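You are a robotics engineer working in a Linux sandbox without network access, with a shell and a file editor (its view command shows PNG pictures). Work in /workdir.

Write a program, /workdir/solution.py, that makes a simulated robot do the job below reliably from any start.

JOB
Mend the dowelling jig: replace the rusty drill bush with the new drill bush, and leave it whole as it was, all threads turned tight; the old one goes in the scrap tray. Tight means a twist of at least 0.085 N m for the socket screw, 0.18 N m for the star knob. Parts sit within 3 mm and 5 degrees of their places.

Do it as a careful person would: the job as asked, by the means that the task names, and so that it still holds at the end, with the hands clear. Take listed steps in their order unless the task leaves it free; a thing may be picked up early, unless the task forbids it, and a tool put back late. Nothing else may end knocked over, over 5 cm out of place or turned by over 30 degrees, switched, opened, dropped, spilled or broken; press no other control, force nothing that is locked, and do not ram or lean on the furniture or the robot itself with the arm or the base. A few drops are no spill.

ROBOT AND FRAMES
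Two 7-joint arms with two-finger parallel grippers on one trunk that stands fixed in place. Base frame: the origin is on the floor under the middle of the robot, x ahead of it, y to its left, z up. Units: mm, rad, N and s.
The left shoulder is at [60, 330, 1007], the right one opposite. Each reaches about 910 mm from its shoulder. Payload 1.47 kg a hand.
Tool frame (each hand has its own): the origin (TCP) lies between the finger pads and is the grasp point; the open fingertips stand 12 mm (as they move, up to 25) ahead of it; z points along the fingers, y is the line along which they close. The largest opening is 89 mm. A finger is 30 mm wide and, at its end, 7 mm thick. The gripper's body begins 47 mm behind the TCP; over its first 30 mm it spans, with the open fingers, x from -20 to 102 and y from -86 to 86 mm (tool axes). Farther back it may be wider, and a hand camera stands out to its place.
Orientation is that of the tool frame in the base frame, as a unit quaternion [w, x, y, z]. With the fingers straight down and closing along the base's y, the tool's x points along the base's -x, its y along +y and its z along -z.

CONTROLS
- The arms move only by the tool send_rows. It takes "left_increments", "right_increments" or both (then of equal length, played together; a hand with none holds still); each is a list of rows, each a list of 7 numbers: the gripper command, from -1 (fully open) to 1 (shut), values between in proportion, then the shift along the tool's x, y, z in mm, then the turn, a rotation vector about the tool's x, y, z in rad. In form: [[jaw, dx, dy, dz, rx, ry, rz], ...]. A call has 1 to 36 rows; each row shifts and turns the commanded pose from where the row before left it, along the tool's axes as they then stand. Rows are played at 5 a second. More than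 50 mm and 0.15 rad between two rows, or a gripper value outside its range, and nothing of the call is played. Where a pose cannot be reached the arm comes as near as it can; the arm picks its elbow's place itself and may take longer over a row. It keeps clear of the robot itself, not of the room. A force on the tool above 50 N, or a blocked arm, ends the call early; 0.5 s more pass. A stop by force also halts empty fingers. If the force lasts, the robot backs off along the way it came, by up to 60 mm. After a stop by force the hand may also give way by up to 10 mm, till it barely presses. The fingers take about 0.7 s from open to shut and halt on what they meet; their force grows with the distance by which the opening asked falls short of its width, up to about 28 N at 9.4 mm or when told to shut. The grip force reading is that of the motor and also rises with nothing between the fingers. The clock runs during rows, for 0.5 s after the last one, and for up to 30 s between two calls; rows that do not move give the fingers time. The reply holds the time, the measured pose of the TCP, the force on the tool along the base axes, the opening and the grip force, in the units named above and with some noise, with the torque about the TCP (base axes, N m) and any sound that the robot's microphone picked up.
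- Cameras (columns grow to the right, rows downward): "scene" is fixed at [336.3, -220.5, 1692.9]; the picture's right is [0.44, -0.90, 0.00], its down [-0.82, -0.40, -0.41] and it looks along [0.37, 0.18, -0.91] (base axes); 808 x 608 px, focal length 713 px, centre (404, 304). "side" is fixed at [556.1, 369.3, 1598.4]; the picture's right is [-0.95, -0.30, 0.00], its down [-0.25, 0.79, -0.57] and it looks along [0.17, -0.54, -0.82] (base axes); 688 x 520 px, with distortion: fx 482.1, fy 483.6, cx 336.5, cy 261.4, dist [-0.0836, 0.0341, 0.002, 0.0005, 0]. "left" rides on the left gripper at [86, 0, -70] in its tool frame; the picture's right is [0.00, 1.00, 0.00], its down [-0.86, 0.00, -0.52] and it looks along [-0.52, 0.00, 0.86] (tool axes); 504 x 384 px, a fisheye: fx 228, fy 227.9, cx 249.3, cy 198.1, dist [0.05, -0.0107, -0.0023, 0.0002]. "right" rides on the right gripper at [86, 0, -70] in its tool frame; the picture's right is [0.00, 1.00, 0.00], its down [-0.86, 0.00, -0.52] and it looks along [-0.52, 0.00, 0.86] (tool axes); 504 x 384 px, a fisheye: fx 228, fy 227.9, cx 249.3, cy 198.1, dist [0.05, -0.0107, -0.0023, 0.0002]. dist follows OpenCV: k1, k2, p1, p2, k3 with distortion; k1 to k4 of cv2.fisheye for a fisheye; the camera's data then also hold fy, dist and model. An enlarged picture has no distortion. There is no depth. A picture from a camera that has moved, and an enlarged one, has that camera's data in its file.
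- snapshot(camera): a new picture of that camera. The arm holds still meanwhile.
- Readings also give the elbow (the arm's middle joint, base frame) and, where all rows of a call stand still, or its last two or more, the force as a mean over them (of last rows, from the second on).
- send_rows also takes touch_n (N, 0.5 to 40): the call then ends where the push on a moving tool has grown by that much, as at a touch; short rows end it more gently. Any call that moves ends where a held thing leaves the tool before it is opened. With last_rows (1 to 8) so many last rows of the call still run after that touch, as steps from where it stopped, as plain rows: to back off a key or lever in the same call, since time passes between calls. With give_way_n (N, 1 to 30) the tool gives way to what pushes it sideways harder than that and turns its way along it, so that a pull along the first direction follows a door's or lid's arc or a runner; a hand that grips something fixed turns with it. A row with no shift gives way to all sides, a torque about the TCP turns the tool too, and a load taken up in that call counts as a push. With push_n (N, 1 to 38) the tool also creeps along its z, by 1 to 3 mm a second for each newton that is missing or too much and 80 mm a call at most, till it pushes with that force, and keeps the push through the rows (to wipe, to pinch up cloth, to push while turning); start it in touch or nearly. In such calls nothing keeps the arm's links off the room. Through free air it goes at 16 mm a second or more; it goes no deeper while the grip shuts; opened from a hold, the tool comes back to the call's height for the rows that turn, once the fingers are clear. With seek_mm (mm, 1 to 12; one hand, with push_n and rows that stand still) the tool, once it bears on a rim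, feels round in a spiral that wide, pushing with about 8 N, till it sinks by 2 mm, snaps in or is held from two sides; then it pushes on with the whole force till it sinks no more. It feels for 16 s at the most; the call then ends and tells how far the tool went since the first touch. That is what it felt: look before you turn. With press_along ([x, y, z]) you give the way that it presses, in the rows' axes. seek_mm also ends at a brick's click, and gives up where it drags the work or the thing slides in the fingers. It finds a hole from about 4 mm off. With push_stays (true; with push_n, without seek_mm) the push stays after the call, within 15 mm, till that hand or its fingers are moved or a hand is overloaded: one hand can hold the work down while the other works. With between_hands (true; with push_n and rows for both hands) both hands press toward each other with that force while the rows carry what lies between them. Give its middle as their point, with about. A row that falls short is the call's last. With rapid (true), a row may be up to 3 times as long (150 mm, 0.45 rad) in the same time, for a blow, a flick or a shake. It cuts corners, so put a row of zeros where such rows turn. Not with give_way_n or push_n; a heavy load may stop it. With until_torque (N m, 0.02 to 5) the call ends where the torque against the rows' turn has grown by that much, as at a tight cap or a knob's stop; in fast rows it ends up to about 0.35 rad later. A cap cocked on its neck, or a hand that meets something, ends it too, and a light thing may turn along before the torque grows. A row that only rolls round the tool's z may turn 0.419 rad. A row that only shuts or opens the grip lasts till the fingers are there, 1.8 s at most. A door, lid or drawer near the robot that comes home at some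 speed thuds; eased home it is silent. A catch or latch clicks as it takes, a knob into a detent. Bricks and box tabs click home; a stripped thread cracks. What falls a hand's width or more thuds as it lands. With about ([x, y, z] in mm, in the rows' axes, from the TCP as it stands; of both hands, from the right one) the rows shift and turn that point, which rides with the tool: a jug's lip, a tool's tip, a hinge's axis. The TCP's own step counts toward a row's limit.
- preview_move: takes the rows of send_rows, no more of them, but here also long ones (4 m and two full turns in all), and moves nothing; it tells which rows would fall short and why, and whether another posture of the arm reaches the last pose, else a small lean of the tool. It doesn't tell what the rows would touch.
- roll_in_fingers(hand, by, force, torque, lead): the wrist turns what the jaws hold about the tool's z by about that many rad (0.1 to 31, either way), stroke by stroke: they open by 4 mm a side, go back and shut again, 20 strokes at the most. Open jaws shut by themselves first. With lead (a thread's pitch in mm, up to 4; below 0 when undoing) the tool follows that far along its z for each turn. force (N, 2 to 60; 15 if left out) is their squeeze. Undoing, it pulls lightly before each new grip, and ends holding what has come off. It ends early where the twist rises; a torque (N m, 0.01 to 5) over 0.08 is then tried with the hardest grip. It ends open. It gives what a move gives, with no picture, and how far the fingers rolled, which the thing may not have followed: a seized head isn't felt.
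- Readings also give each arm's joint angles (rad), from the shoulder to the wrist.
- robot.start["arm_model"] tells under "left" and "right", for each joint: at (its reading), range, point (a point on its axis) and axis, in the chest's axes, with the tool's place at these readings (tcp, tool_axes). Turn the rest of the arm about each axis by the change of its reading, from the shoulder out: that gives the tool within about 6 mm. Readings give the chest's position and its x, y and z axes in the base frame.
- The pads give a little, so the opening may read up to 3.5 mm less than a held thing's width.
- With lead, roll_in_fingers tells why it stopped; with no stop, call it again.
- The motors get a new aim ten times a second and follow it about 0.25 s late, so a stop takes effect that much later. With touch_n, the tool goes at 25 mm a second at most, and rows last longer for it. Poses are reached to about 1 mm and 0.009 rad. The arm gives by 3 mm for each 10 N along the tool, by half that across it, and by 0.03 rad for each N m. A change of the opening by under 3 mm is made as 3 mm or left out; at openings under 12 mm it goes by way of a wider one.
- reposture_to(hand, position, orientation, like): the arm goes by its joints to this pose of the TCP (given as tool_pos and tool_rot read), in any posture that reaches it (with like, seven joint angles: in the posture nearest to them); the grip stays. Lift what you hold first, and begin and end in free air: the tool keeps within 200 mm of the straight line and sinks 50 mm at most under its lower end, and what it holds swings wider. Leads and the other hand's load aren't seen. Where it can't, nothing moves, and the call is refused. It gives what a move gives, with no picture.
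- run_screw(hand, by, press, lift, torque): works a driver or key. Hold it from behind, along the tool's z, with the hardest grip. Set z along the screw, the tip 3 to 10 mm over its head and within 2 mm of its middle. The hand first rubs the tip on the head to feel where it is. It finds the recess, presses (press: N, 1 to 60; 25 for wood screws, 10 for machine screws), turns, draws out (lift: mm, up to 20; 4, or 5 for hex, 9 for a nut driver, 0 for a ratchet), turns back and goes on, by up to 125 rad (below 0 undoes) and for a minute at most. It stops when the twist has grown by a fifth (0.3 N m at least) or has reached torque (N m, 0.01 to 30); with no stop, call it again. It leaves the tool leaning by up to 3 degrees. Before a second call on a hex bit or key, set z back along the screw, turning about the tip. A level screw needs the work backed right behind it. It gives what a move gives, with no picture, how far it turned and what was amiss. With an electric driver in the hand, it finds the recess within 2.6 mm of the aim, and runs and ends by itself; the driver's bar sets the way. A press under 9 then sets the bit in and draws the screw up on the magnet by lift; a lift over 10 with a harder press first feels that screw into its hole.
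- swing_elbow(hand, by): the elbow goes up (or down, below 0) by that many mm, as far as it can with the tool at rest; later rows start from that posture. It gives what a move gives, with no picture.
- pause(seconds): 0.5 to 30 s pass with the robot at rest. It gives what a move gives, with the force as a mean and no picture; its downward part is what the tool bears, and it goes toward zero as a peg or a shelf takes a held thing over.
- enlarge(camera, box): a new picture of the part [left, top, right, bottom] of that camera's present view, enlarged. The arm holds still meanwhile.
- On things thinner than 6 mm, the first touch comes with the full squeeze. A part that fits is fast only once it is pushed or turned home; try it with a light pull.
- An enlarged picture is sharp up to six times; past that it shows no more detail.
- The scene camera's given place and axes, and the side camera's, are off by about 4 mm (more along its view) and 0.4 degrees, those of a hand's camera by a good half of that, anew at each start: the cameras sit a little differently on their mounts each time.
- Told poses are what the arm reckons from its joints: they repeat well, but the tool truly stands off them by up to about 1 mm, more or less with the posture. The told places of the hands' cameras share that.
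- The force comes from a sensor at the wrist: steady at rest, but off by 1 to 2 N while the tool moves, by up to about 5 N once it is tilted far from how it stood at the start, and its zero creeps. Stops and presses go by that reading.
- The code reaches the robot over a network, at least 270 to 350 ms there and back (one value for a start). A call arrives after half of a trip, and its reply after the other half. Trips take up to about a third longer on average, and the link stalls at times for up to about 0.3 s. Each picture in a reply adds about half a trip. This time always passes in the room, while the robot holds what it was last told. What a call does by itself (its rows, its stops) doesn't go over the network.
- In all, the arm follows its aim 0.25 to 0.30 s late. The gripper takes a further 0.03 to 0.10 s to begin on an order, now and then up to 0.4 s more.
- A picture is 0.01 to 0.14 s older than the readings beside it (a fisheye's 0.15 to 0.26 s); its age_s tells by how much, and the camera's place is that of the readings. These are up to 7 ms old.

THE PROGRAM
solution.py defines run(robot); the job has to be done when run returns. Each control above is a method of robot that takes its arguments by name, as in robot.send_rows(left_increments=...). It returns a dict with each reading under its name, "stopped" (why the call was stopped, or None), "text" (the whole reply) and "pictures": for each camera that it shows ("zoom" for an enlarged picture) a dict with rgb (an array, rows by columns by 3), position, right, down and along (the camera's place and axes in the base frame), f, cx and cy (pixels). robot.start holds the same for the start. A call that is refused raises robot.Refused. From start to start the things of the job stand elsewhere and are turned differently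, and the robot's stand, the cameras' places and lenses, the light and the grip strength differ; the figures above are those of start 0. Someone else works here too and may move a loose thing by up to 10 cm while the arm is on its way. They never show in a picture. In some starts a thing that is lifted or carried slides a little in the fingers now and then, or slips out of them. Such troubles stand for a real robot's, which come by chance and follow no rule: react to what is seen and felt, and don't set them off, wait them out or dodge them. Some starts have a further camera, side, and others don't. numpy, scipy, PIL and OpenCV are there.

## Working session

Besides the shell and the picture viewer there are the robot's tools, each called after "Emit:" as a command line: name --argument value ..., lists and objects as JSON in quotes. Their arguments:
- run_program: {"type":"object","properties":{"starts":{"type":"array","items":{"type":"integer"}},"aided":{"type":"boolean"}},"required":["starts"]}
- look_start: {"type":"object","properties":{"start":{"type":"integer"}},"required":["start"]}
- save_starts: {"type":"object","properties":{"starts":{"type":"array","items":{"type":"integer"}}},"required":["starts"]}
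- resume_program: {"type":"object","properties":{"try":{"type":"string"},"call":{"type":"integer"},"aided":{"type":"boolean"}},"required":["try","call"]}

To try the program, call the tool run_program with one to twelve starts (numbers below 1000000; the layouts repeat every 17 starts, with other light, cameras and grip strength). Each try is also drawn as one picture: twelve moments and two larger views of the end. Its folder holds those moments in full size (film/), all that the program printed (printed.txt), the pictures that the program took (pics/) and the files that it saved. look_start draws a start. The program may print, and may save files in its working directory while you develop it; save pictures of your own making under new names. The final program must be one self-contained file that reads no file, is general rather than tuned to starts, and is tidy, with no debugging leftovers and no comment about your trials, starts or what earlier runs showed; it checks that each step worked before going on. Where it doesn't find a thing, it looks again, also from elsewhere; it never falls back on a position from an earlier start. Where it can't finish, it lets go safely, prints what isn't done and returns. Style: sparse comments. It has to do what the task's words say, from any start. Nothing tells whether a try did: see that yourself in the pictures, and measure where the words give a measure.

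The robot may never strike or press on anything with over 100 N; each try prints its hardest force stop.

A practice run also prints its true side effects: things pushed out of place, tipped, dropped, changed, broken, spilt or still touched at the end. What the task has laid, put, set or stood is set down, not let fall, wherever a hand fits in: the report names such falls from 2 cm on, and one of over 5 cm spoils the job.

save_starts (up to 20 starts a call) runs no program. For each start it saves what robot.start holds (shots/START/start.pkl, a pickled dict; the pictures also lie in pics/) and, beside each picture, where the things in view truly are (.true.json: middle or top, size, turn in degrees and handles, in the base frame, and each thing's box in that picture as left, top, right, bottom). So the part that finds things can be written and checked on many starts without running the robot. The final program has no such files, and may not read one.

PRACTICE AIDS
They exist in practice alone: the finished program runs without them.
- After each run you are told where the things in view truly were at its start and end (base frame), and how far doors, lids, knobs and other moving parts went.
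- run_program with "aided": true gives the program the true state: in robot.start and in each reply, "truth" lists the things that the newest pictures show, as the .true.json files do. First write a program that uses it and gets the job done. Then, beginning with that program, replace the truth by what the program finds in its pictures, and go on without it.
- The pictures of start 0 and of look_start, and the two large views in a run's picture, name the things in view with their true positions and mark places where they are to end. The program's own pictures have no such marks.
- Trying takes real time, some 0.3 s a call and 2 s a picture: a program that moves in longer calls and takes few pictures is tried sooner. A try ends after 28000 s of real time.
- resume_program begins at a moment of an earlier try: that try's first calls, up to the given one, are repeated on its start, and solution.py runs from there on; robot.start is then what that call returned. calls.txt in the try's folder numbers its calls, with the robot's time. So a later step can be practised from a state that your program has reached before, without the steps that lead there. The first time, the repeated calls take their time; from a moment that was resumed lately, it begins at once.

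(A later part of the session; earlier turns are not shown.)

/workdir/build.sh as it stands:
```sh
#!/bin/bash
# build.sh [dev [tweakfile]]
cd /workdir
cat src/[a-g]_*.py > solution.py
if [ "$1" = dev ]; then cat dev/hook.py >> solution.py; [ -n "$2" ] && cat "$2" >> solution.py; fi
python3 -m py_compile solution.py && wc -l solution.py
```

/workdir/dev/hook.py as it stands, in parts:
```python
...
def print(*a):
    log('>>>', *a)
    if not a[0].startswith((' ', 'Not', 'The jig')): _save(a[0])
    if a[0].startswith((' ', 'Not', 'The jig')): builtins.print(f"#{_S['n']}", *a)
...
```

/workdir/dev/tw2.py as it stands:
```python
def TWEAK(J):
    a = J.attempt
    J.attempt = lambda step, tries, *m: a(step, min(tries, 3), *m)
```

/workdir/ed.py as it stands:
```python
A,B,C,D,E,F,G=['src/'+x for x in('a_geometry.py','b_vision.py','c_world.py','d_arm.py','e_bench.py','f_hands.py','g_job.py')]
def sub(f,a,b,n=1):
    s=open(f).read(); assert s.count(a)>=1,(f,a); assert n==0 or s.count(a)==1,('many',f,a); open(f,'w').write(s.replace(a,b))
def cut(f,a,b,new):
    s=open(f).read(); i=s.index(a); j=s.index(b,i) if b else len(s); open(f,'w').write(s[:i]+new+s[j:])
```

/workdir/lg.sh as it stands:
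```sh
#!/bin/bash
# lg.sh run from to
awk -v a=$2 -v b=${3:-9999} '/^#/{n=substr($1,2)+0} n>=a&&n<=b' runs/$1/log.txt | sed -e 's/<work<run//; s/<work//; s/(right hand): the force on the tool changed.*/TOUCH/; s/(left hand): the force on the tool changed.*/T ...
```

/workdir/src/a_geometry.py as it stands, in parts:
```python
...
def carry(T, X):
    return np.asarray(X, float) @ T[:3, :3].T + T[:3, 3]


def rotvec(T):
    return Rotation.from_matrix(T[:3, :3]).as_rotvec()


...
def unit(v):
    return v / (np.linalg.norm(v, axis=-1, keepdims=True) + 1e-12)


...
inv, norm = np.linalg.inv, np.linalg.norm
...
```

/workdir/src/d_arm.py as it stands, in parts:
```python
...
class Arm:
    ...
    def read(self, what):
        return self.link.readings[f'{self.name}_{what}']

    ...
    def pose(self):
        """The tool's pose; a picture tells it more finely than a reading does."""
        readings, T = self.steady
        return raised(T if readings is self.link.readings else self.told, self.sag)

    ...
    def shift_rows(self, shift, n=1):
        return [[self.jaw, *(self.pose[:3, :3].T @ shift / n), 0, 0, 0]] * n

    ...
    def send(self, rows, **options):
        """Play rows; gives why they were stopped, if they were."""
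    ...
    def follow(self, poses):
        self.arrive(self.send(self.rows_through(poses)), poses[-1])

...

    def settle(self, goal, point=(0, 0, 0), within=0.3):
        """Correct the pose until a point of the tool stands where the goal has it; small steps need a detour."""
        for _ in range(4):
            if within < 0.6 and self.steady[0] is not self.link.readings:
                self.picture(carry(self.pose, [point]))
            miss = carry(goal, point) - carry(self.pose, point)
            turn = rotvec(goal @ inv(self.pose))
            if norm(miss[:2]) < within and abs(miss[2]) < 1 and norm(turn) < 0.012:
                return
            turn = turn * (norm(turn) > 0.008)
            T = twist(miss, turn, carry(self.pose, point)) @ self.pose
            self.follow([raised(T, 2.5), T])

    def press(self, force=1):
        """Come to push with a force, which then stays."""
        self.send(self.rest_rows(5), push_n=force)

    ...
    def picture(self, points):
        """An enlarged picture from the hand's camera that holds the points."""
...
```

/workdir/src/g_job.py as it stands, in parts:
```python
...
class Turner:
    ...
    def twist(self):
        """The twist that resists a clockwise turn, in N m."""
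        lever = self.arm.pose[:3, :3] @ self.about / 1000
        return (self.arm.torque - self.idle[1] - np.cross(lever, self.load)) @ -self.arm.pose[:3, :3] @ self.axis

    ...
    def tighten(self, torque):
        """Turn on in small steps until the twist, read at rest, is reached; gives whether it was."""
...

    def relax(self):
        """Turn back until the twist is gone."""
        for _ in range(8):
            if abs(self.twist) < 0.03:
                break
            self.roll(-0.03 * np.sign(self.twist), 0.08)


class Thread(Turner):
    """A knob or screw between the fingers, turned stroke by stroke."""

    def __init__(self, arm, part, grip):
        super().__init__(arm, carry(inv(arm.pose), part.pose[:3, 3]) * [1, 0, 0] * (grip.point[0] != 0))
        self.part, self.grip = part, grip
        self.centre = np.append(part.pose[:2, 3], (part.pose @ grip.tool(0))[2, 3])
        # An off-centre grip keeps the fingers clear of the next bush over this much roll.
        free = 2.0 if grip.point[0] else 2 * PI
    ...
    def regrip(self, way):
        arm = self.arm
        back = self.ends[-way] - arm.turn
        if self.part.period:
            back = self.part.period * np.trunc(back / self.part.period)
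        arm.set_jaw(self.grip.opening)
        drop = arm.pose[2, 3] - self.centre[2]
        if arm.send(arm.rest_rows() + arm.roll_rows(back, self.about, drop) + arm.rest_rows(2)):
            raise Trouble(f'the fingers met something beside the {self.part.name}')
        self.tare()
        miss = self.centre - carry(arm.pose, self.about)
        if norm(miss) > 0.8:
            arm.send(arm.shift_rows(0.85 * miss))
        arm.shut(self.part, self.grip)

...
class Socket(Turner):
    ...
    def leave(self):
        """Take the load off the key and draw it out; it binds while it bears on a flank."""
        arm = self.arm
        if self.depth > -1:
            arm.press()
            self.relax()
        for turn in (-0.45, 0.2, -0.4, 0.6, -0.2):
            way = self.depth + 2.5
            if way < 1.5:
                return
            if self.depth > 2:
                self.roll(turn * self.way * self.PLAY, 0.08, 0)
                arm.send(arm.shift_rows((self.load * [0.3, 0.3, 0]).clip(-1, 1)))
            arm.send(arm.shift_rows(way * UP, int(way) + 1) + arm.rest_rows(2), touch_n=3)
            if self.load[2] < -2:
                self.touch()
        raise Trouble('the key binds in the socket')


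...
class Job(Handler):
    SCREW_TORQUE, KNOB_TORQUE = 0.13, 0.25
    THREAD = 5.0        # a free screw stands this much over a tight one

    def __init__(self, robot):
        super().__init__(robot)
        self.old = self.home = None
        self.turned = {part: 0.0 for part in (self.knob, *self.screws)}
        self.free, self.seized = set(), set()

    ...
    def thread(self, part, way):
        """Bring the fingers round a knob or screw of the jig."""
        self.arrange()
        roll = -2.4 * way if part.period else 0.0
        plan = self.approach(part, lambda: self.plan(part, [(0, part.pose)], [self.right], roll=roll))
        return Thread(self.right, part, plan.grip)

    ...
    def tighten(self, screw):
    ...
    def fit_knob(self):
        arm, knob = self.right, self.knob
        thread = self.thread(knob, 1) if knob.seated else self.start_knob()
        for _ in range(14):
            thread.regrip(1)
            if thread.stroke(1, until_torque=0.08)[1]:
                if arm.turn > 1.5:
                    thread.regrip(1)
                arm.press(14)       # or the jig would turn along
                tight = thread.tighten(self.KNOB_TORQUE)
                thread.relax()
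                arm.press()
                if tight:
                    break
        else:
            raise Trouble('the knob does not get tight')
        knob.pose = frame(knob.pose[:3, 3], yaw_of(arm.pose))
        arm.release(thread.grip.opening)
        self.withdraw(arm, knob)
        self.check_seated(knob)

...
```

```bash
cd /workdir && cat > /tmp/e4.py <<'E'
exec(open('ed.py').read())
cut(D,"    def settle(","    def press(",'''    def settle(self, goal, point=(0, 0, 0), within=0.5):
        """Correct the pose until a point of the tool stands where the goal has it."""
        for _ in range(3):
            if within < 0.6 and self.steady[0] is not self.link.readings:
                self.picture(carry(self.pose, [point]))
            miss = carry(goal, point) - carry(self.pose, point)
            turn = rotvec(goal @ inv(self.pose))
            if norm(miss[:2]) < within and abs(miss[2]) < 1 and norm(turn) < 0.012:
                return
            miss -= 0.2 * unit(miss)
            self.follow([twist(miss, turn * (norm(turn) > 0.008), carry(self.pose, point)) @ self.pose])

''')
cut(G,"    def relax(self):","class Thread(",'''    def give_way(self, rate):
        """Move with a load from the side, by so many mm for each newton."""
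        self.arm.send(self.arm.shift_rows((self.load * [rate, rate, 0]).clip(-1.5, 1.5)))


''')
sub(G,'''        miss = self.centre - carry(arm.pose, self.about)
        if norm(miss) > 0.8:
            arm.send(arm.shift_rows(0.85 * miss))
''','''        here = carry(arm.pose, self.about)
        miss, tilt = self.centre - here, np.cross(UP, arm.pose[:3, 2])
        if norm(miss) > 0.9 or norm(tilt) > 0.015:
            arm.follow([twist(0.8 * miss, tilt, here) @ arm.pose])
''')
sub(G,'''            arm.press()
            self.relax()
        for turn in (-0.45, 0.2, -0.4, 0.6, -0.2):''','''            arm.press()
        for turn in (-0.55, 0.2, -0.4, 0.6, -0.2):''')
sub(G,"                arm.send(arm.shift_rows((self.load * [0.3, 0.3, 0]).clip(-1, 1)))\n","                self.give_way(0.3)\n")
sub(G,'''                tight = thread.tighten(self.KNOB_TORQUE)
                thread.relax()
''','''                thread.give_way(0.16)
                tight = thread.tighten(self.KNOB_TORQUE)
''')
sub(G,"SCREW_TORQUE, KNOB_TORQUE = 0.13, 0.25","SCREW_TORQUE, KNOB_TORQUE = 0.14, 0.26")
E
python3 /tmp/e4.py; python3 - <<'E'
import numpy as np
UP=np.array([0,0,1.]); z=np.array([0.03,0,-1]); from scipy.spatial.transform import Rotation as R
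print(R.from_rotvec(np.cross(UP,z)).apply(z))
E
./build.sh dev dev/tw2.py
```

```text
[-8.99919003e-06  0.00000000e+00 -1.00044990e+00]
2226 solution.py
```

Emit:
run_program --starts '[1,2,5,6,8,10,13,15]' --aided true

```text
start 1: the program ran to its end; ended at 1259 s after 315 calls; force stops 0; side effects: none; picture: runs/024_start1/film.png
truly, at the start (base frame, mm): dowelling jig body middle [619.0, -166.0, 782.0], turned -105.0 degrees; drill bush middle [618.0, -133.0, 779.0], turned -105.0 degrees; drill bush middle [832.0, 131.0, 769.0], turned 174.0 degrees; drill bush middle [601.0, -194.0, 779.0], turned -105.0 degrees; keeper plate middle [619.0, -166.0, 792.0], turned -105.0 degrees; stop bar middle [636.0, -171.0, 801.0], turned -105.0 degrees; socket screw middle [625.0, -109.0, 786.0], turned -105.0 degrees; socket screw middle [594.0, -218.0, 786.0], turned -105.0 degrees; star knob middle [636.0, -171.0, 820.0], turned -105.0 degrees; rusty drill bush middle [610.0, -163.0, 779.0], turned -105.0 degrees; scrap tray top [790.0, -350.0, 753.0], turned -90.0 degrees; tee handle hex key middle [633.0, -349.0, 810.0], turned -90.0 degrees; jig repair job board middle [705.0, -100.0, 767.0], turned -90.0 degrees; scrap tray middle [790.0, -350.0, 760.0], turned -90.0 degrees
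truly, at the end (base frame, mm): dowelling jig body middle [604.0, -164.0, 782.0], turned -106.0 degrees; drill bush middle [603.0, -130.0, 779.0], turned -105.0 degrees; drill bush middle [619.0, 49.0, 769.0], turned 168.0 degrees; drill bush middle [585.0, -191.0, 779.0], turned -106.0 degrees; keeper plate middle [605.0, -164.0, 792.0], turned -106.0 degrees; stop bar middle [667.0, -9.0, 757.0], turned -105.0 degrees; socket screw middle [610.0, -106.0, 791.0], turned 74.0 degrees; socket screw middle [579.0, -216.0, 791.0], turned -109.0 degrees; star knob middle [598.0, -40.0, 760.0], turned -35.0 degrees; rusty drill bush middle [594.0, -161.0, 779.0], turned -106.0 degrees; scrap tray top [790.0, -350.0, 753.0], turned -90.0 degrees; tee handle hex key middle [634.0, -349.0, 810.0], turned -90.0 degrees; buffing cloth middle [728.0, -659.0, 759.0], its own corners [[616.0, -683.0, 741.0], [723.0, -680.0, 741.0], [851.0, -581.0, 741.0], [709.0, -714.0, 762.0]], 20% lying open; scrap tray middle [790.0, -350.0, 760.0], turned -90.0 degrees
#214   the keeper plate left the fingers
#266   the keeper plate was not found
#314   the keeper plate was not found
#314 Not done: take the keeper plate off, tell the rusty bush, scrap the rusty bush, fit the new bush, fit the keeper plate, run the screws down, level the plate, turn the first screw home, turn the second screw home, tighten the first screw, tighten the second screw, put the key back, fit the stop bar, fit and tighten the knob, slide the jig back, take the hands away.

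start 2: the program ran to its end; ended at 1366 s after 561 calls; force stops 0; side effects: none; picture: runs/024_start2/film.png
truly, at the start (base frame, mm): dowelling jig body middle [704.0, -205.0, 782.0], turned -40.0 degrees; drill bush middle [673.0, -192.0, 779.0], turned -40.0 degrees; drill bush middle [840.0, 148.0, 749.0], turned 22.0 degrees; drill bush middle [722.0, -233.0, 779.0], turned -40.0 degrees; keeper plate middle [704.0, -205.0, 792.0], turned -40.0 degrees; stop bar middle [715.0, -192.0, 801.0], turned -40.0 degrees; socket screw middle [654.0, -176.0, 786.0], turned -40.0 degrees; socket screw middle [741.0, -249.0, 786.0], turned -40.0 degrees; star knob middle [715.0, -192.0, 820.0], turned -40.0 degrees; rusty drill bush middle [698.0, -213.0, 779.0], turned -40.0 degrees; scrap tray top [790.0, -450.0, 753.0], turned -90.0 degrees; tee handle hex key middle [633.0, -449.0, 810.0], turned -90.0 degrees
truly, at the end (base frame, mm): dowelling jig body middle [704.0, -203.0, 782.0], turned -42.0 degrees; drill bush middle [673.0, -189.0, 779.0], turned -40.0 degrees; drill bush middle [697.0, -211.0, 779.0], turned -89.0 degrees; drill bush middle [720.0, -232.0, 779.0], turned -43.0 degrees; keeper plate middle [703.0, -203.0, 792.0], turned -42.0 degrees; stop bar middle [715.0, -190.0, 801.0], turned -42.0 degrees; socket screw middle [654.0, -173.0, 786.0], turned -36.0 degrees; socket screw middle [739.0, -249.0, 786.0], turned 52.0 degrees; star knob middle [715.0, -191.0, 820.0], turned -7.0 degrees; rusty drill bush middle [792.0, -447.0, 773.0], turned 61.0 degrees; scrap tray top [790.0, -450.0, 753.0], turned -90.0 degrees; tee handle hex key middle [635.0, -451.0, 810.0], turned -90.0 degrees; scrap tray middle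 [790.0, -450.0, 760.0], turned -90.0 degrees; buffing cloth middle [728.0, -759.0, 759.0], its own corners [[616.0, -783.0, 741.0], [723.0, -780.0, 741.0], [851.0, -681.0, 741.0], [709.0, -814.0, 762.0]], 20% lying open; jig repair job board middle [705.0, -200.0, 767.0], turned -90.0 degrees
#561 The jig is mended.

start 5: the program ran to its end; ended at 1170 s after 278 calls; force stops 0; side effects: none; picture: runs/024_start5/film.png
truly, at the start (base frame, mm): dowelling jig body middle [723.0, -186.0, 782.0], turned -93.0 degrees; drill bush middle [715.0, -153.0, 779.0], turned -93.0 degrees; drill bush middle [797.0, 78.0, 769.0], turned -74.0 degrees; drill bush middle [712.0, -217.0, 779.0], turned -93.0 degrees; keeper plate middle [724.0, -186.0, 792.0], turned -93.0 degrees; stop bar middle [741.0, -187.0, 801.0], turned -93.0 degrees; socket screw middle [717.0, -128.0, 786.0], turned -93.0 degrees; socket screw middle [710.0, -242.0, 786.0], turned -93.0 degrees; star knob middle [740.0, -187.0, 820.0], turned -93.0 degrees; rusty drill bush middle [713.0, -185.0, 779.0], turned -93.0 degrees; scrap tray top [840.0, -450.0, 753.0], turned -90.0 degrees; tee handle hex key middle [683.0, -449.0, 810.0], turned -90.0 degrees
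truly, at the end (base frame, mm): dowelling jig body middle [742.0, -307.0, 782.0], turned -155.0 degrees; drill bush middle [767.0, -285.0, 779.0], turned -151.0 degrees; drill bush middle [696.0, -69.0, 769.0], turned -101.0 degrees; drill bush middle [709.0, -312.0, 779.0], turned -158.0 degrees; keeper plate middle [742.0, -308.0, 792.0], turned -155.0 degrees; stop bar middle [636.0, -79.0, 757.0], turned -92.0 degrees; socket screw middle [789.0, -274.0, 790.0], turned 46.0 degrees; socket screw middle [686.0, -323.0, 791.0], turned -9.0 degrees; star knob middle [637.0, -279.0, 760.0], turned -67.0 degrees; rusty drill bush middle [738.0, -299.0, 779.0], turned -156.0 degrees; scrap tray top [840.0, -450.0, 753.0], turned -90.0 degrees; tee handle hex key middle [683.0, -449.0, 810.0], turned -90.0 degrees; scrap tray middle [840.0, -450.0, 760.0], turned -90.0 degrees; buffing cloth middle [778.0, -759.0, 759.0], its own corners [[666.0, -783.0, 741.0], [773.0, -780.0, 741.0], [901.0, -681.0, 741.0], [759.0, -814.0, 762.0]], 20% lying open; jig repair job board middle [755.0, -200.0, 767.0], turned -90.0 degrees
#206   the right arm did not get there (stopped in row 12 (right hand): the force on the tool changed by as much as was asked; the commanded pose now lies on the row's line, as far along as the tool got)
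#208   the right arm did not get there (stopped in row 1 (right hand): the force on the tool changed by as much as was asked; the commanded pose now lies on the row's line, as far along as the tool got)
#210   the right arm did not get there (stopped in row 1 (right hand): the force on the tool changed by as much as was asked; the commanded pose now lies on the row's line, as far along as the tool got)
#212   the right arm did not get there (stopped in row 1 (right hand): the force on the tool changed by as much as was asked; the commanded pose now lies on the row's line, as far along as the tool got)
#246   the keeper plate was not found
#277   the keeper plate was not found
#277 Not done: take the keeper plate off, tell the rusty bush, scrap the rusty bush, fit the new bush, fit the keeper plate, run the screws down, level the plate, turn the first screw home, turn the second screw home, tighten the first screw, tighten the second screw, put the key back, fit the stop bar, fit and tighten the knob, slide the jig back, take the hands away.

start 6: the program ran to its end; ended at 1422 s after 579 calls; force stops 0; side effects: none; picture: runs/024_start6/film.png
truly, at the start (base frame, mm): dowelling jig body middle [634.0, -168.0, 782.0], turned -124.0 degrees; drill bush middle [643.0, -136.0, 779.0], turned -124.0 degrees; drill bush middle [826.0, 93.0, 769.0], turned 37.0 degrees; drill bush middle [607.0, -189.0, 779.0], turned -124.0 degrees; keeper plate middle [634.0, -168.0, 792.0], turned -124.0 degrees; stop bar middle [648.0, -177.0, 801.0], turned -124.0 degrees; socket screw middle [657.0, -115.0, 786.0], turned -124.0 degrees; socket screw middle [593.0, -209.0, 786.0], turned -124.0 degrees; star knob middle [648.0, -177.0, 820.0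], turned -124.0 degrees; rusty drill bush middle [625.0, -162.0, 779.0], turned -124.0 degrees; scrap tray top [790.0, -450.0, 753.0], turned -90.0 degrees; tee handle hex key middle [633.0, -449.0, 810.0], turned -90.0 degrees
truly, at the end (base frame, mm): dowelling jig body middle [630.0, -166.0, 782.0], turned -125.0 degrees; drill bush middle [640.0, -134.0, 779.0], turned -125.0 degrees; drill bush middle [622.0, -160.0, 779.0], turned -29.0 degrees; drill bush middle [603.0, -186.0, 779.0], turned -125.0 degrees; keeper plate middle [630.0, -165.0, 792.0], turned -125.0 degrees; stop bar middle [645.0, -175.0, 801.0], turned -125.0 degrees; socket screw middle [654.0, -113.0, 786.0], turned -64.0 degrees; socket screw middle [589.0, -207.0, 786.0], turned -3.0 degrees; star knob middle [644.0, -175.0, 820.0], turned -51.0 degrees; rusty drill bush middle [791.0, -450.0, 773.0], turned 90.0 degrees; scrap tray top [790.0, -450.0, 753.0], turned -90.0 degrees; tee handle hex key middle [636.0, -448.0, 810.0], turned -91.0 degrees; scrap tray middle [790.0, -450.0, 760.0], turned -90.0 degrees; buffing cloth middle [728.0, -759.0, 759.0], its own corners [[616.0, -783.0, 741.0], [723.0, -780.0, 741.0], [851.0, -681.0, 741.0], [709.0, -814.0, 762.0]], 20% lying open; jig repair job board middle [706.0, -199.0, 767.0], turned -90.0 degrees
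#579 The jig is mended.

start 8: the program ran to its end; ended at 1456 s after 611 calls; force stops 0; side effects: none; picture: runs/024_start8/film.png
truly, at the start (base frame, mm): dowelling jig body middle [648.0, 53.0, 782.0], turned -130.0 degrees; drill bush middle [660.0, 84.0, 779.0], turned -130.0 degrees; drill bush middle [766.0, 215.0, 769.0], turned -169.0 degrees; drill bush middle [619.0, 35.0, 779.0], turned -130.0 degrees; keeper plate middle [648.0, 53.0, 792.0], turned -130.0 degrees; stop bar middle [661.0, 43.0, 801.0], turned -130.0 degrees; socket screw middle [677.0, 103.0, 786.0], turned -130.0 degrees; socket screw middle [603.0, 16.0, 786.0], turned -130.0 degrees; star knob middle [661.0, 42.0, 820.0], turned -130.0 degrees; rusty drill bush middle [640.0, 60.0, 779.0], turned -130.0 degrees; scrap tray top [790.0, -350.0, 753.0], turned -90.0 degrees; tee handle hex key middle [636.0, -349.0, 810.0], turned -90.0 degrees; jig repair job board middle [705.0, -100.0, 767.0], turned -90.0 degrees
truly, at the end (base frame, mm): dowelling jig body middle [641.0, 9.0, 782.0], turned -125.0 degrees; drill bush middle [651.0, 41.0, 779.0], turned -125.0 degrees; drill bush middle [633.0, 15.0, 779.0], turned 115.0 degrees; drill bush middle [614.0, -11.0, 779.0], turned -126.0 degrees; keeper plate middle [641.0, 10.0, 792.0], turned -125.0 degrees; stop bar middle [654.0, 0.0, 801.0], turned -125.0 degrees; socket screw middle [665.0, 62.0, 786.0], turned -59.0 degrees; socket screw middle [600.0, -32.0, 786.0], turned -32.0 degrees; star knob middle [655.0, 0.0, 820.0], turned -57.0 degrees; rusty drill bush middle [791.0, -354.0, 773.0], turned -150.0 degrees; scrap tray top [790.0, -350.0, 753.0], turned -90.0 degrees; tee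 handle hex key middle [635.0, -349.0, 810.0], turned -89.0 degrees; buffing cloth middle [728.0, -659.0, 759.0], its own corners [[616.0, -683.0, 741.0], [723.0, -680.0, 741.0], [851.0, -581.0, 741.0], [709.0, -714.0, 762.0]], 20% lying open; scrap tray middle [790.0, -350.0, 760.0], turned -90.0 degrees
#589   the jig does not slide freely
#600   the jig does not slide freely
#611   the jig does not slide freely
#611 Not done: slide the jig back, take the hands away.

start 10: the program ran to its end; ended at 1341 s after 575 calls; force stops 0; side effects: none; picture: runs/024_start10/film.png
truly, at the start (base frame, mm): dowelling jig body middle [648.0, -256.0, 782.0], turned -57.0 degrees; drill bush middle [622.0, -235.0, 779.0], turned -57.0 degrees; drill bush middle [728.0, 188.0, 760.0], turned 95.0 degrees; drill bush middle [658.0, -289.0, 779.0], turned -57.0 degrees; keeper plate middle [648.0, -256.0, 792.0], turned -57.0 degrees; stop bar middle [663.0, -247.0, 801.0], turned -57.0 degrees; socket screw middle [609.0, -214.0, 786.0], turned -57.0 degrees; socket screw middle [671.0, -309.0, 786.0], turned -57.0 degrees; star knob middle [662.0, -247.0, 820.0], turned -57.0 degrees; rusty drill bush middle [640.0, -262.0, 779.0], turned -57.0 degrees; scrap tray top [790.0, -400.0, 753.0], turned -90.0 degrees; tee handle hex key middle [633.0, -399.0, 810.0], turned -90.0 degrees; jig repair job board middle [705.0, -150.0, 767.0], turned -90.0 degrees
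truly, at the end (base frame, mm): dowelling jig body middle [649.0, -254.0, 782.0], turned -56.0 degrees; drill bush middle [623.0, -234.0, 779.0], turned -57.0 degrees; drill bush middle [641.0, -260.0, 779.0], turned 67.0 degrees; drill bush middle [658.0, -286.0, 779.0], turned -56.0 degrees; keeper plate middle [649.0, -255.0, 792.0], turned -56.0 degrees; stop bar middle [663.0, -245.0, 801.0], turned -56.0 degrees; socket screw middle [609.0, -213.0, 786.0], turned 8.0 degrees; socket screw middle [673.0, -307.0, 786.0], turned 54.0 degrees; star knob middle [663.0, -245.0, 820.0], turned -33.0 degrees; rusty drill bush middle [792.0, -404.0, 773.0], turned -30.0 degrees; scrap tray top [790.0, -400.0, 753.0], turned -90.0 degrees; tee handle hex key middle [637.0, -399.0, 810.0], turned -90.0 degrees; buffing cloth middle [728.0, -709.0, 759.0], its own corners [[616.0, -733.0, 741.0], [723.0, -730.0, 741.0], [851.0, -631.0, 741.0], [709.0, -764.0, 762.0]], 20% lying open; scrap tray middle [790.0, -400.0, 760.0], turned -90.0 degrees
#575 The jig is mended.

start 13: the program ran to its end; ended at 1431 s after 582 calls; force stops 0; side effects: none; picture: runs/024_start13/film.png
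truly, at the start (base frame, mm): dowelling jig body middle [689.0, -113.0, 782.0], turned -95.0 degrees; drill bush middle [682.0, -80.0, 779.0], turned -95.0 degrees; drill bush middle [791.0, 289.0, 760.0], turned -161.0 degrees; drill bush middle [677.0, -144.0, 779.0], turned -95.0 degrees; keeper plate middle [689.0, -113.0, 792.0], turned -95.0 degrees; stop bar middle [706.0, -115.0, 801.0], turned -95.0 degrees; socket screw middle [684.0, -56.0, 786.0], turned -95.0 degrees; socket screw middle [675.0, -169.0, 786.0], turned -95.0 degrees; star knob middle [706.0, -115.0, 820.0], turned -95.0 degrees; rusty drill bush middle [679.0, -112.0, 779.0], turned -95.0 degrees; scrap tray top [790.0, -300.0, 753.0], turned -90.0 degrees; tee handle hex key middle [633.0, -299.0, 810.0], turned -90.0 degrees; jig repair job board middle [705.0, -50.0, 767.0], turned -90.0 degrees
truly, at the end (base frame, mm): dowelling jig body middle [680.0, -97.0, 782.0], turned -94.0 degrees; drill bush middle [672.0, -65.0, 779.0], turned -91.0 degrees; drill bush middle [670.0, -97.0, 779.0], turned 163.0 degrees; drill bush middle [668.0, -128.0, 779.0], turned -94.0 degrees; keeper plate middle [680.0, -97.0, 792.0], turned -93.0 degrees; stop bar middle [697.0, -98.0, 801.0], turned -93.0 degrees; socket screw middle [673.0, -40.0, 786.0], turned 57.0 degrees; socket screw middle [666.0, -153.0, 786.0], turned -17.0 degrees; star knob middle [697.0, -98.0, 820.0], turned -71.0 degrees; rusty drill bush middle [791.0, -302.0, 773.0], turned -149.0 degrees; scrap tray top [790.0, -300.0, 753.0], turned -90.0 degrees; buffing cloth middle [728.0, -609.0, 759.0], its own corners [[616.0, -633.0, 741.0], [723.0, -630.0, 741.0], [851.0, -531.0, 741.0], [709.0, -664.0, 762.0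]], 20% lying open; tee handle hex key middle [637.0, -299.0, 810.0], turned -90.0 degrees; scrap tray middle [790.0, -300.0, 760.0], turned -90.0 degrees
#210   the keeper plate left the fingers
#242   the new bush left the fingers
#582 The jig is mended.

start 15: the program ran to its end; ended at 1371 s after 565 calls; force stops 0; side effects: none; picture: runs/024_start15/film.png
truly, at the start (base frame, mm): dowelling jig body middle [634.0, -135.0, 782.0], turned -68.0 degrees; drill bush middle [613.0, -109.0, 779.0], turned -68.0 degrees; drill bush middle [755.0, 170.0, 769.0], turned -105.0 degrees; drill bush middle [636.0, -168.0, 779.0], turned -68.0 degrees; keeper plate middle [634.0, -135.0, 792.0], turned -68.0 degrees; stop bar middle [650.0, -129.0, 801.0], turned -68.0 degrees; socket screw middle [603.0, -86.0, 786.0], turned -68.0 degrees; socket screw middle [646.0, -192.0, 786.0], turned -68.0 degrees; star knob middle [650.0, -129.0, 820.0], turned -68.0 degrees; rusty drill bush middle [624.0, -139.0, 779.0], turned -68.0 degrees; scrap tray top [790.0, -350.0, 753.0], turned -90.0 degrees; tee handle hex key middle [633.0, -349.0, 810.0], turned -90.0 degrees
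truly, at the end (base frame, mm): dowelling jig body middle [636.0, -132.0, 782.0], turned -68.0 degrees; drill bush middle [614.0, -106.0, 779.0], turned -67.0 degrees; drill bush middle [626.0, -135.0, 779.0], turned -143.0 degrees; drill bush middle [638.0, -165.0, 779.0], turned -69.0 degrees; keeper plate middle [635.0, -132.0, 792.0], turned -68.0 degrees; stop bar middle [651.0, -125.0, 801.0], turned -68.0 degrees; socket screw middle [605.0, -83.0, 786.0], turned -28.0 degrees; socket screw middle [648.0, -188.0, 786.0], turned 125.0 degrees; star knob middle [652.0, -125.0, 820.0], turned 7.0 degrees; rusty drill bush middle [791.0, -349.0, 773.0], turned 59.0 degrees; scrap tray top [790.0, -350.0, 753.0], turned -90.0 degrees; tee handle hex key middle [637.0, -349.0, 810.0], turned -90.0 degrees; buffing cloth middle [728.0, -659.0, 759.0], its own corners [[616.0, -683.0, 741.0], [723.0, -680.0, 741.0], [851.0, -581.0, 741.0], [709.0, -714.0, 762.0]], 20% lying open; scrap tray middle [790.0, -350.0, 760.0], turned -90.0 degrees
#565 The jig is mended.
```

```bash
cd /workdir; W=210 ./lg.sh 024_start1 203 218 | grep -v "enlarge\|twist"; echo; W=210 ./lg.sh 024_start5 192 208 | grep -v "enlarge\|twist"; echo;  W=210 ./lg.sh 024_start13 200 246 | grep -v "enlarge\|twist\|match.*bush 0\.[0-6]"
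```

```text
#203 572s r is_free<undo<free_screws x4 p[ 601.9 -220.9 822.3] tilt0.5 r -2.81 w9.7 F[-1.2 -0.2 -0.1] Tz0.0 
#204 573s r is_free<undo<free_screws x1 p[ 601.4 -220.8 819.6] tilt0.4 r -2.81 w9.7 F[-0.1 -0.8 -1.2] Tz0.01 
#205 574s r release<free_screws x1 p[ 601.4 -220.7 819.9] tilt0.4 r -2.81 w14.5 F[-0.2 -0.3 -0.2] Tz0.0 
#206 576s r move<withdraw<free_screws x2 p[ 600.7 -220.8 841.2] tilt0.3 r -2.81 w14.5 F[-0.3 -0.1 0.3] Tz0.0 
>>> take the keeper plate off
 plan keeper plate right w52 at [ 619. -167. 807.] slope 0 roll -1.03 -> [ 718. -161. 773.] slope 0 roll -1.06 0.1s
#207 580s r travel<go<approach<take x18 p[ 619.5 -166.4 868.9] tilt0.0 r -1.03 w64.4 F[-0.2 -0.2 0.3] Tz0.01 
 match[25] jig 0.83 moved 0.8 c[ 619.2 -168.1 782.5] yaw -106.0 tilt 0.0 | err [ 0.2 -1.1 0.5] ty -106.0 tilt 0
 refine[26] keeper plate True 0.95 moved [-0.54 0.22 0. ] c[ 619.5 -168.2 792.5] yaw -106.1 tilt 5.7 | err [ 0.5 -1.2 0.5] ty -106.0 tilt 6
#210 583s r move<approach<take<lift_off x2 p[ 623.4 -170.2 833.7] tilt5.8 r -1.03 w64.4 F[ 0. -0.3 0.2] Tz0.0 
 settled [ 0.01 0.92 -0.95] 
#211 586s r feel<approach<take<lift_off x7 {'touch_n': 4.0} p[ 621.2 -168.9 805.9] tilt5.8 r -1.03 w64.4 F[-0.3 -0.1 0. ] Tz0.01 
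#212 587s r shut<take<lift_off x1 p[ 621. -168.7 806.1] tilt5.8 r -1.03 w52.0 F[-0.2 -0.1 0.2] Tz0.0 
#213 588s r move<lift_off x1 p[ 618.6 -167.7 806.5] tilt0.0 r -1.01 w52.0 F[-0.3 -0.3 0.2] Tz0.01 
#214 590s r draw_out<lift_off x10 {'touch_n': 6} p[ 619.5 -167.9 823.9] tilt0.2 r -1.01 w41.6 F[-0.2 -0.3 -0.1] Tz0.0 row 5 (right hand): the held thing left the tool; the commanded pose is now the meas
>>> the keeper plate left the fingers
#215 592s r release<recover<make_safe x1 p[ 619.5 -168.2 823.9] tilt0.5 r -1.01 w47.1 F[ 0.4 -0.5 -0.2] Tz0.01 
#216 593s r move<recover<make_safe x5 p[ 619.5 -168.2 863.6] tilt0.5 r -1.01 w47.1 F[-0.1 -0.2 -0.3] Tz0.0 
#217 598s r travel<park<leave<search x17 p[ 581.4 -540.1 980.8] tilt0.1 r 0.00 w47.1 F[ 0.1 -0.3 -0.2] Tz0.0 

#192 554s r release<free_screws x1 p[ 699.6 -243.1 819.4] tilt0.3 r -2.80 w14.8 F[-0.7 0.4 -0.1] Tz0.01 
#193 555s r move<withdraw<free_screws x2 p[ 699. -242.6 841.9] tilt0.3 r -2.80 w14.8 F[-0.4 0.4 0.5] Tz0.0 
>>> take the keeper plate off
 plan keeper plate right w52 at [ 704. -185. 807.] slope 0 roll -1.32 -> [ 746. -329. 773.] slope 0 roll -0.23 0.1s
#194 560s r travel<go<approach<take x15 p[ 704.8 -186.5 869. ] tilt0.3 r -1.33 w63.7 F[-0.8 0.3 0. ] Tz0.0 
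 match[27] jig 0.84 moved 0.5 c[ 704. -184.7 782.5] yaw -92.2 tilt 0.0 | err [-0. 1.3 0.5] ty -92.0 tilt 0
 refine[28] keeper plate True 0.95 moved [-0.2 -0.18 0. ] c[ 704.7 -184.9 792.5] yaw -92.3 tilt 5.7 | err [-0.3 0.1 0.5] ty -92.0 tilt 6
#197 563s r move<approach<take<lift_off x2 p[ 708.4 -185. 833.4] tilt5.6 r -1.32 w63.7 F[-0.4 0.5 0.8] Tz0.01 
 settled [ 0.37 -0.07 -0.65] 
#198 565s r feel<approach<take<lift_off x7 {'touch_n': 4.0} p[ 706.2 -185.2 806.9] tilt5.8 r -1.32 w63.7 F[-0.5 0.6 0.5] Tz0.02 
#199 567s r shut<take<lift_off x1 p[ 706.3 -185.1 806.7] tilt5.8 r -1.32 w51.8 F[-0.3 0.8 0.3] Tz0.02 
#200 569s r move<lift_off x1 p[ 704.9 -184.9 807.4] tilt0.4 r -1.31 w51.8 F[-1.9 0. 0.2] Tz0.0 
#201 571s r draw_out<lift_off x10 {'touch_n': 6} p[ 704.5 -184.7 810.9] tilt0.1 r -1.31 w51.8 F[-1. 0.4 -2.4] Tz0.0 row 4 TOUCH
#202 572s r draw_out<lift_off x1 p[ 704.4 -185. 811.1] tilt0.4 r -1.31 w51.8 F[-0.5 0.3 -1.8] Tz0.0 
#203 574s r draw_out<lift_off x9 {'touch_n': 6} p[ 704.8 -184.4 825.6] tilt0.3 r -1.31 w51.8 F[ 0.1 1.7 -5.8] Tz0.04 row 6 TOUCH
#204 575s r draw_out<lift_off x1 p[ 704.7 -184.1 824.9] tilt0.1 r -1.31 w51.8 F[-0.2 1.7 -5.4] Tz0.03 
#205 578s r draw_out<lift_off x5 {'touch_n': 6} p[ 704. -184.8 844.1] tilt0.2 r -1.31 w51.8 F[-0.5 0.6 -8.9] Tz0.01 
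#206 586s r travel<go<put<lift_off x15 {'touch_n': 8} p[ 738.9 -305. 811.6] tilt0.2 r -0.40 w51.8 F[-0.1 -0.5 -5.8] Tz-0.01 row 12 TOUCH
>>> the right arm did not get there (row 12 TOUCH
 inspect[29] keeper plate 0.80 off [ 0.08 -0.36 23.49] moved [ 0.01 -0.37 -0.34] turn [ 1.1 0.1 -0. ] c[ 739. -304. 798.] yaw -154.7 tilt 1.1 | err [ 0. -0. 1.] ty -155.0 tilt 1 
#208 589s r travel<go<put<set_aside x4 {'touch_n': 8} p[ 740.5 -305.4 812.1] tilt0.3 r -0.40 w51.8 F[ 0.4 0.5 -4.9] Tz0.03 row 1 TOUCH
>>> the right arm did not get there (row 1 TOUCH

#200 563s r move<withdraw<free_screws x2 p[ 672.3 -152.7 840.8] tilt0.5 r -2.81 w14.5 F[-0.5 -0.1 -1. ] Tz0.02 
>>> take the keeper plate off
 plan keeper plate right w52 at [679. -97. 807.] slope 0 roll -1.16 -> [598. -49. 773.] slope 0 roll -1.04 0.1s
#201 567s r travel<go<approach<take x17 p[678.8 -96.8 868.9] tilt0.2 r -1.17 w64.4 F[ 0.1 -0.5 -0.9] Tz0.02 
 match[27] jig 0.77 moved 0.6 c[678.8 -96.3 782.5] yaw -93.4 tilt 0.0 | err [-0.2 -0.3 0.5] ty -93.0 tilt 0
 refine[28] keeper plate True 0.91 moved [-0.52 0.46 0. ] c[679.2 -95.9 792.5] yaw -93.4 tilt 5.7 | err [-0.8 0.1 0.5] ty -93.0 tilt 7
#204 570s r move<approach<take<lift_off x2 p[683.2 -95.8 832.5] tilt5.7 r -1.16 w64.4 F[ 0. 0.2 -1. ] Tz0.02 
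 settled [ 0.04 -0.3 0.25] 
#205 573s r feel<approach<take<lift_off x7 {'touch_n': 4.0} p[681.1 -95.6 807.4] tilt5.7 r -1.17 w64.4 F[ 0.2 -0.3 0.1] Tz0.03 
#206 575s r shut<take<lift_off x1 p[681.2 -95.7 807.5] tilt5.7 r -1.17 w52.1 F[ 0.2 0. -0.8] Tz0.02 
#207 576s r move<lift_off x1 p[678.9 -96. 808. ] tilt0.3 r -1.15 w52.1 F[ 0.5 -0.2 -0.6] Tz0.04 
#208 579s r draw_out<lift_off x10 {'touch_n': 6} p[678.4 -96.1 844.9] tilt0.3 r -1.15 w52.1 F[-0.2 -0.6 -3. ] Tz0.03 
#209 585s r travel<go<put<lift_off x10 {'touch_n': 8} p[597.9 -48.6 790.7] tilt0.4 r -1.04 w52.1 F[ 0.3 -0.5 -1.9] Tz0.02 
#210 586s r feel<put<lift_off x13 {'touch_n': 3} p[598.1 -48.5 790.7] tilt0.4 r -1.04 w0.0 F[ 0.7 -0.3 -0.5] Tz0.01 row 1 (right hand): the held thing left the tool; the commanded pose is now the meas
>>> the keeper plate left the fingers
#211 587s r release<recover<make_safe x1 p[597.9 -48.7 790.4] tilt0.4 r -1.04 w5.9 F[ 0.2 -0.3 -1.2] Tz0.01 
#212 589s r move<recover<make_safe x5 p[598.2 -48.6 830.4] tilt0.4 r -1.04 w5.9 F[ 0.3 0.2 -0.6] Tz0.01 
#213 595s r travel<park<leave<search x23 p[ 579.7 -539.9 979.3] tilt0.1 r 0.00 w5.9 F[ 0.2 -0.5 -1.2] Tz0.0 
 scan[30] keeper plate 0.84 c[594.3 -48.5 758.5] yaw -92.8 tilt 0.0 | err [0.3 0.5 0.5] ty -93.0 tilt 0 17.0s
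 scan[30] keeper plate 0.49 c[676.7 -98.9 788.5] yaw -93.6 tilt 0.0 | err [ 82.7 -49.9 30.5] ty -93.0 tilt 0 17.0s
 scan[30] keeper plate 0.38 c[ 574.1 -108.2 758.5] yaw 89.3 tilt 0.0 | err [-19.9 -59.2 0.5] ty -93.0 tilt 0 17.0s
#216 621s r travel<go<confirm<search x19 p[594.2 -48.3 898.8] tilt0.0 r 0.00 w88.4 F[ 0. 0. -0.5] Tz0.03 
 match[31] keeper plate 0.85 moved 0.5 c[593.9 -48.8 758.5] yaw -92.8 tilt 0.0 | err [-0.1 0.2 0.5] ty -93.0 tilt 0
 plan keeper plate right w52 at [594. -49. 773.] slope 0 roll -1.04 -> [594. -49. 773.] slope 0 roll -1.04 0.0s
>>> tell the rusty bush
#218 624s r travel<go<pick_rusty x3 p[ 623.3 -118.7 889.4] tilt0.2 r -0.00 w88.4 F[-0.1 -0.2 -1. ] Tz0.01 
 match[32] jig 0.91 moved 0.2 c[678.6 -96.3 782.5] yaw -93.6 tilt 0.0 | err [-0.4 -0.3 0.5] ty -93.0 tilt 0
>>> scrap the rusty bush
 plan rusty bush right w14 at [667. -98. 811.] slope 10 roll -0.67 -> [ 789. -299. 805.] slope 10 roll 0.05 3.4s
#221 632s r travel<go<approach<take x8 p[667. -97.3 868.6] tilt9.9 r -0.66 w59.7 F[-0.3 -0.4 -0.5] Tz0.01 
 match[34] jig 0.86 moved 0.1 c[678.5 -96.1 782.5] yaw -93.6 tilt 0.0 | err [-0.5 -0.1 0.5] ty -93.0 tilt 0
 refine[35] rusty bush True 0.90 moved [-0.09 -0.24 0. ] c[668.4 -95.7 779. ] yaw -93.6 tilt 0.0 | err [-0.6 0.3 0. ] ty -93.0 tilt 0
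#224 634s r move<approach<take<scrap x3 p[ 665.2 -102.1 828.1] tilt10.2 r -0.67 w20.5 F[ 0.1 -0.2 -0.7] Tz0.02 
#225 636s r settle<approach<take<scrap x1 p[ 664.4 -100.8 828.1] tilt10.2 r -0.67 w20.5 F[ 0.1 -0.1 -0.7] Tz0.02 
 settled [ 0.46 -0.28 0.31] 
#226 638s r feel<approach<take<scrap x5 {'touch_n': 4.0} p[666.6 -98.3 811. ] tilt9.8 r -0.67 w20.5 F[ 0.2 -0.2 -0.8] Tz0.02 
#227 639s r shut<take<scrap x1 p[666.7 -98.3 811.2] tilt9.8 r -0.67 w13.5 F[ 0.1 -0.4 -0.6] Tz0.01 
#228 641s r draw_out<scrap x7 {'touch_n': 6} p[667. -98.3 835.7] tilt9.9 r -0.67 w13.5 F[-0.1 -0.2 -1.4] Tz0.02 
#229 654s r travel<go<scrap x14 {'touch_n': 8} p[ 788.4 -300.3 828.2] tilt9.8 r 0.04 w13.5 F[-0.1 -0.2 -1.2] Tz0.03 
 match[36] scrap tray 0.63 moved 4.2 c[ 789.6 -302.2 760. ] yaw 0.3 tilt 0.0 | err [-0.4 -2.2 -0. ] ty -90.0 tilt 0
#231 656s r travel<go<put<scrap x1 {'touch_n': 8} p[ 787.4 -302. 813.3] tilt9.8 r 0.03 w13.5 F[ 0.1 0.3 -1. ] Tz0.01 
#232 658s r feel<put<scrap x8 {'touch_n': 3} p[ 787.2 -302. 805.3] tilt9.8 r 0.03 w13.5 F[ 0.1 0.2 -0.3] Tz0.03 row 7 TOUCH
#233 660s r release<let_go<put<scrap x1 p[ 787.1 -302. 805.2] tilt9.8 r 0.03 w20.8 F[ 0. 0.1 -0.6] Tz0.03 
#234 661s r move<withdraw<let_go<put x2 p[ 782.7 -302.1 830.5] tilt10.0 r 0.03 w20.8 F[ 0.2 -0.1 -0.8] Tz0.02 
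 match[37] rusty bush 0.93 moved 0.4 c[ 789.9 -301.8 773. ] yaw -151.1 tilt 0.0 | err [-1.1 0.2 0. ] ty -149.0 tilt 0
>>> fit the new bush
 plan new bush right w14 at [597. 101. 807.] slope 0 roll -0.02 -> [669. -95. 817.] slope 0 roll 0.17 2.2s
 plan new bush right w14 at [597. 101. 807.] slope 0 roll -0.02 -> [669. -95. 817.] slope 0 roll 0.17 2.3s
#236 671s r travel<go<approach<take x20 p[595.4 100.7 868.3] tilt0.2 r -0.02 w59.7 F[ 0.3 -0.4 -0.8] Tz0.03 
 match[38] new bush 0.86 moved 1.7 c[597.9 99.8 769. ] yaw -20.8 tilt 0.0 | err [-0.1 -1.2 0. ] ty -174.0 tilt 0
#238 674s r move<approach<take<bring x3 p[598.8 100.2 818.4] tilt0.2 r -0.01 w21.4 F[ 0.1 -0.1 -0.7] Tz0.03 
#239 675s r settle<approach<take<bring x1 p[598.1 99.9 817.6] tilt0.1 r -0.01 w21.4 F[-0.1 -0.2 -0.8] Tz0.03 
 settled [-0.16 -0.08 0.4 ] 
#240 676s r feel<approach<take<bring x3 {'touch_n': 4.0} p[597.6 99.3 807. ] tilt0.4 r -0.01 w21.4 F[ 0.3 -0.4 -0.9] Tz0.02 
#241 677s r shut<take<bring<install x1 p[597.6 99.3 807.1] tilt0.3 r -0.01 w13.5 F[ 0.3 -0.5 -0.9] Tz0.02 
#242 679s r travel<go<aim<insert x10 {'touch_n': 8} p[600.2 89.3 814.9] tilt0.4 r -0.00 w0.0 F[ 0.1 -0.2 -1. ] Tz0.02 row 3 (right hand): the held thing left the tool; the commanded pose is now the meas
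>>> the new bush left the fingers
#243 681s r release<recover<make_safe x1 p[600.1 89.3 814.8] tilt0.4 r -0.00 w5.9 F[ 0. -0.1 -1.1] Tz0.02 
#244 682s r move<recover<make_safe x5 p[600.1 90.1 854.5] tilt0.4 r -0.00 w5.9 F[-0.3 -0.2 -0.7] Tz0.02 
#245 689s r travel<park<leave<search x26 p[ 579.1 -540.8 979.6] tilt0.3 r -0.00 w5.9 F[ 0.2 -0.1 -1.1] Tz0.03 
```

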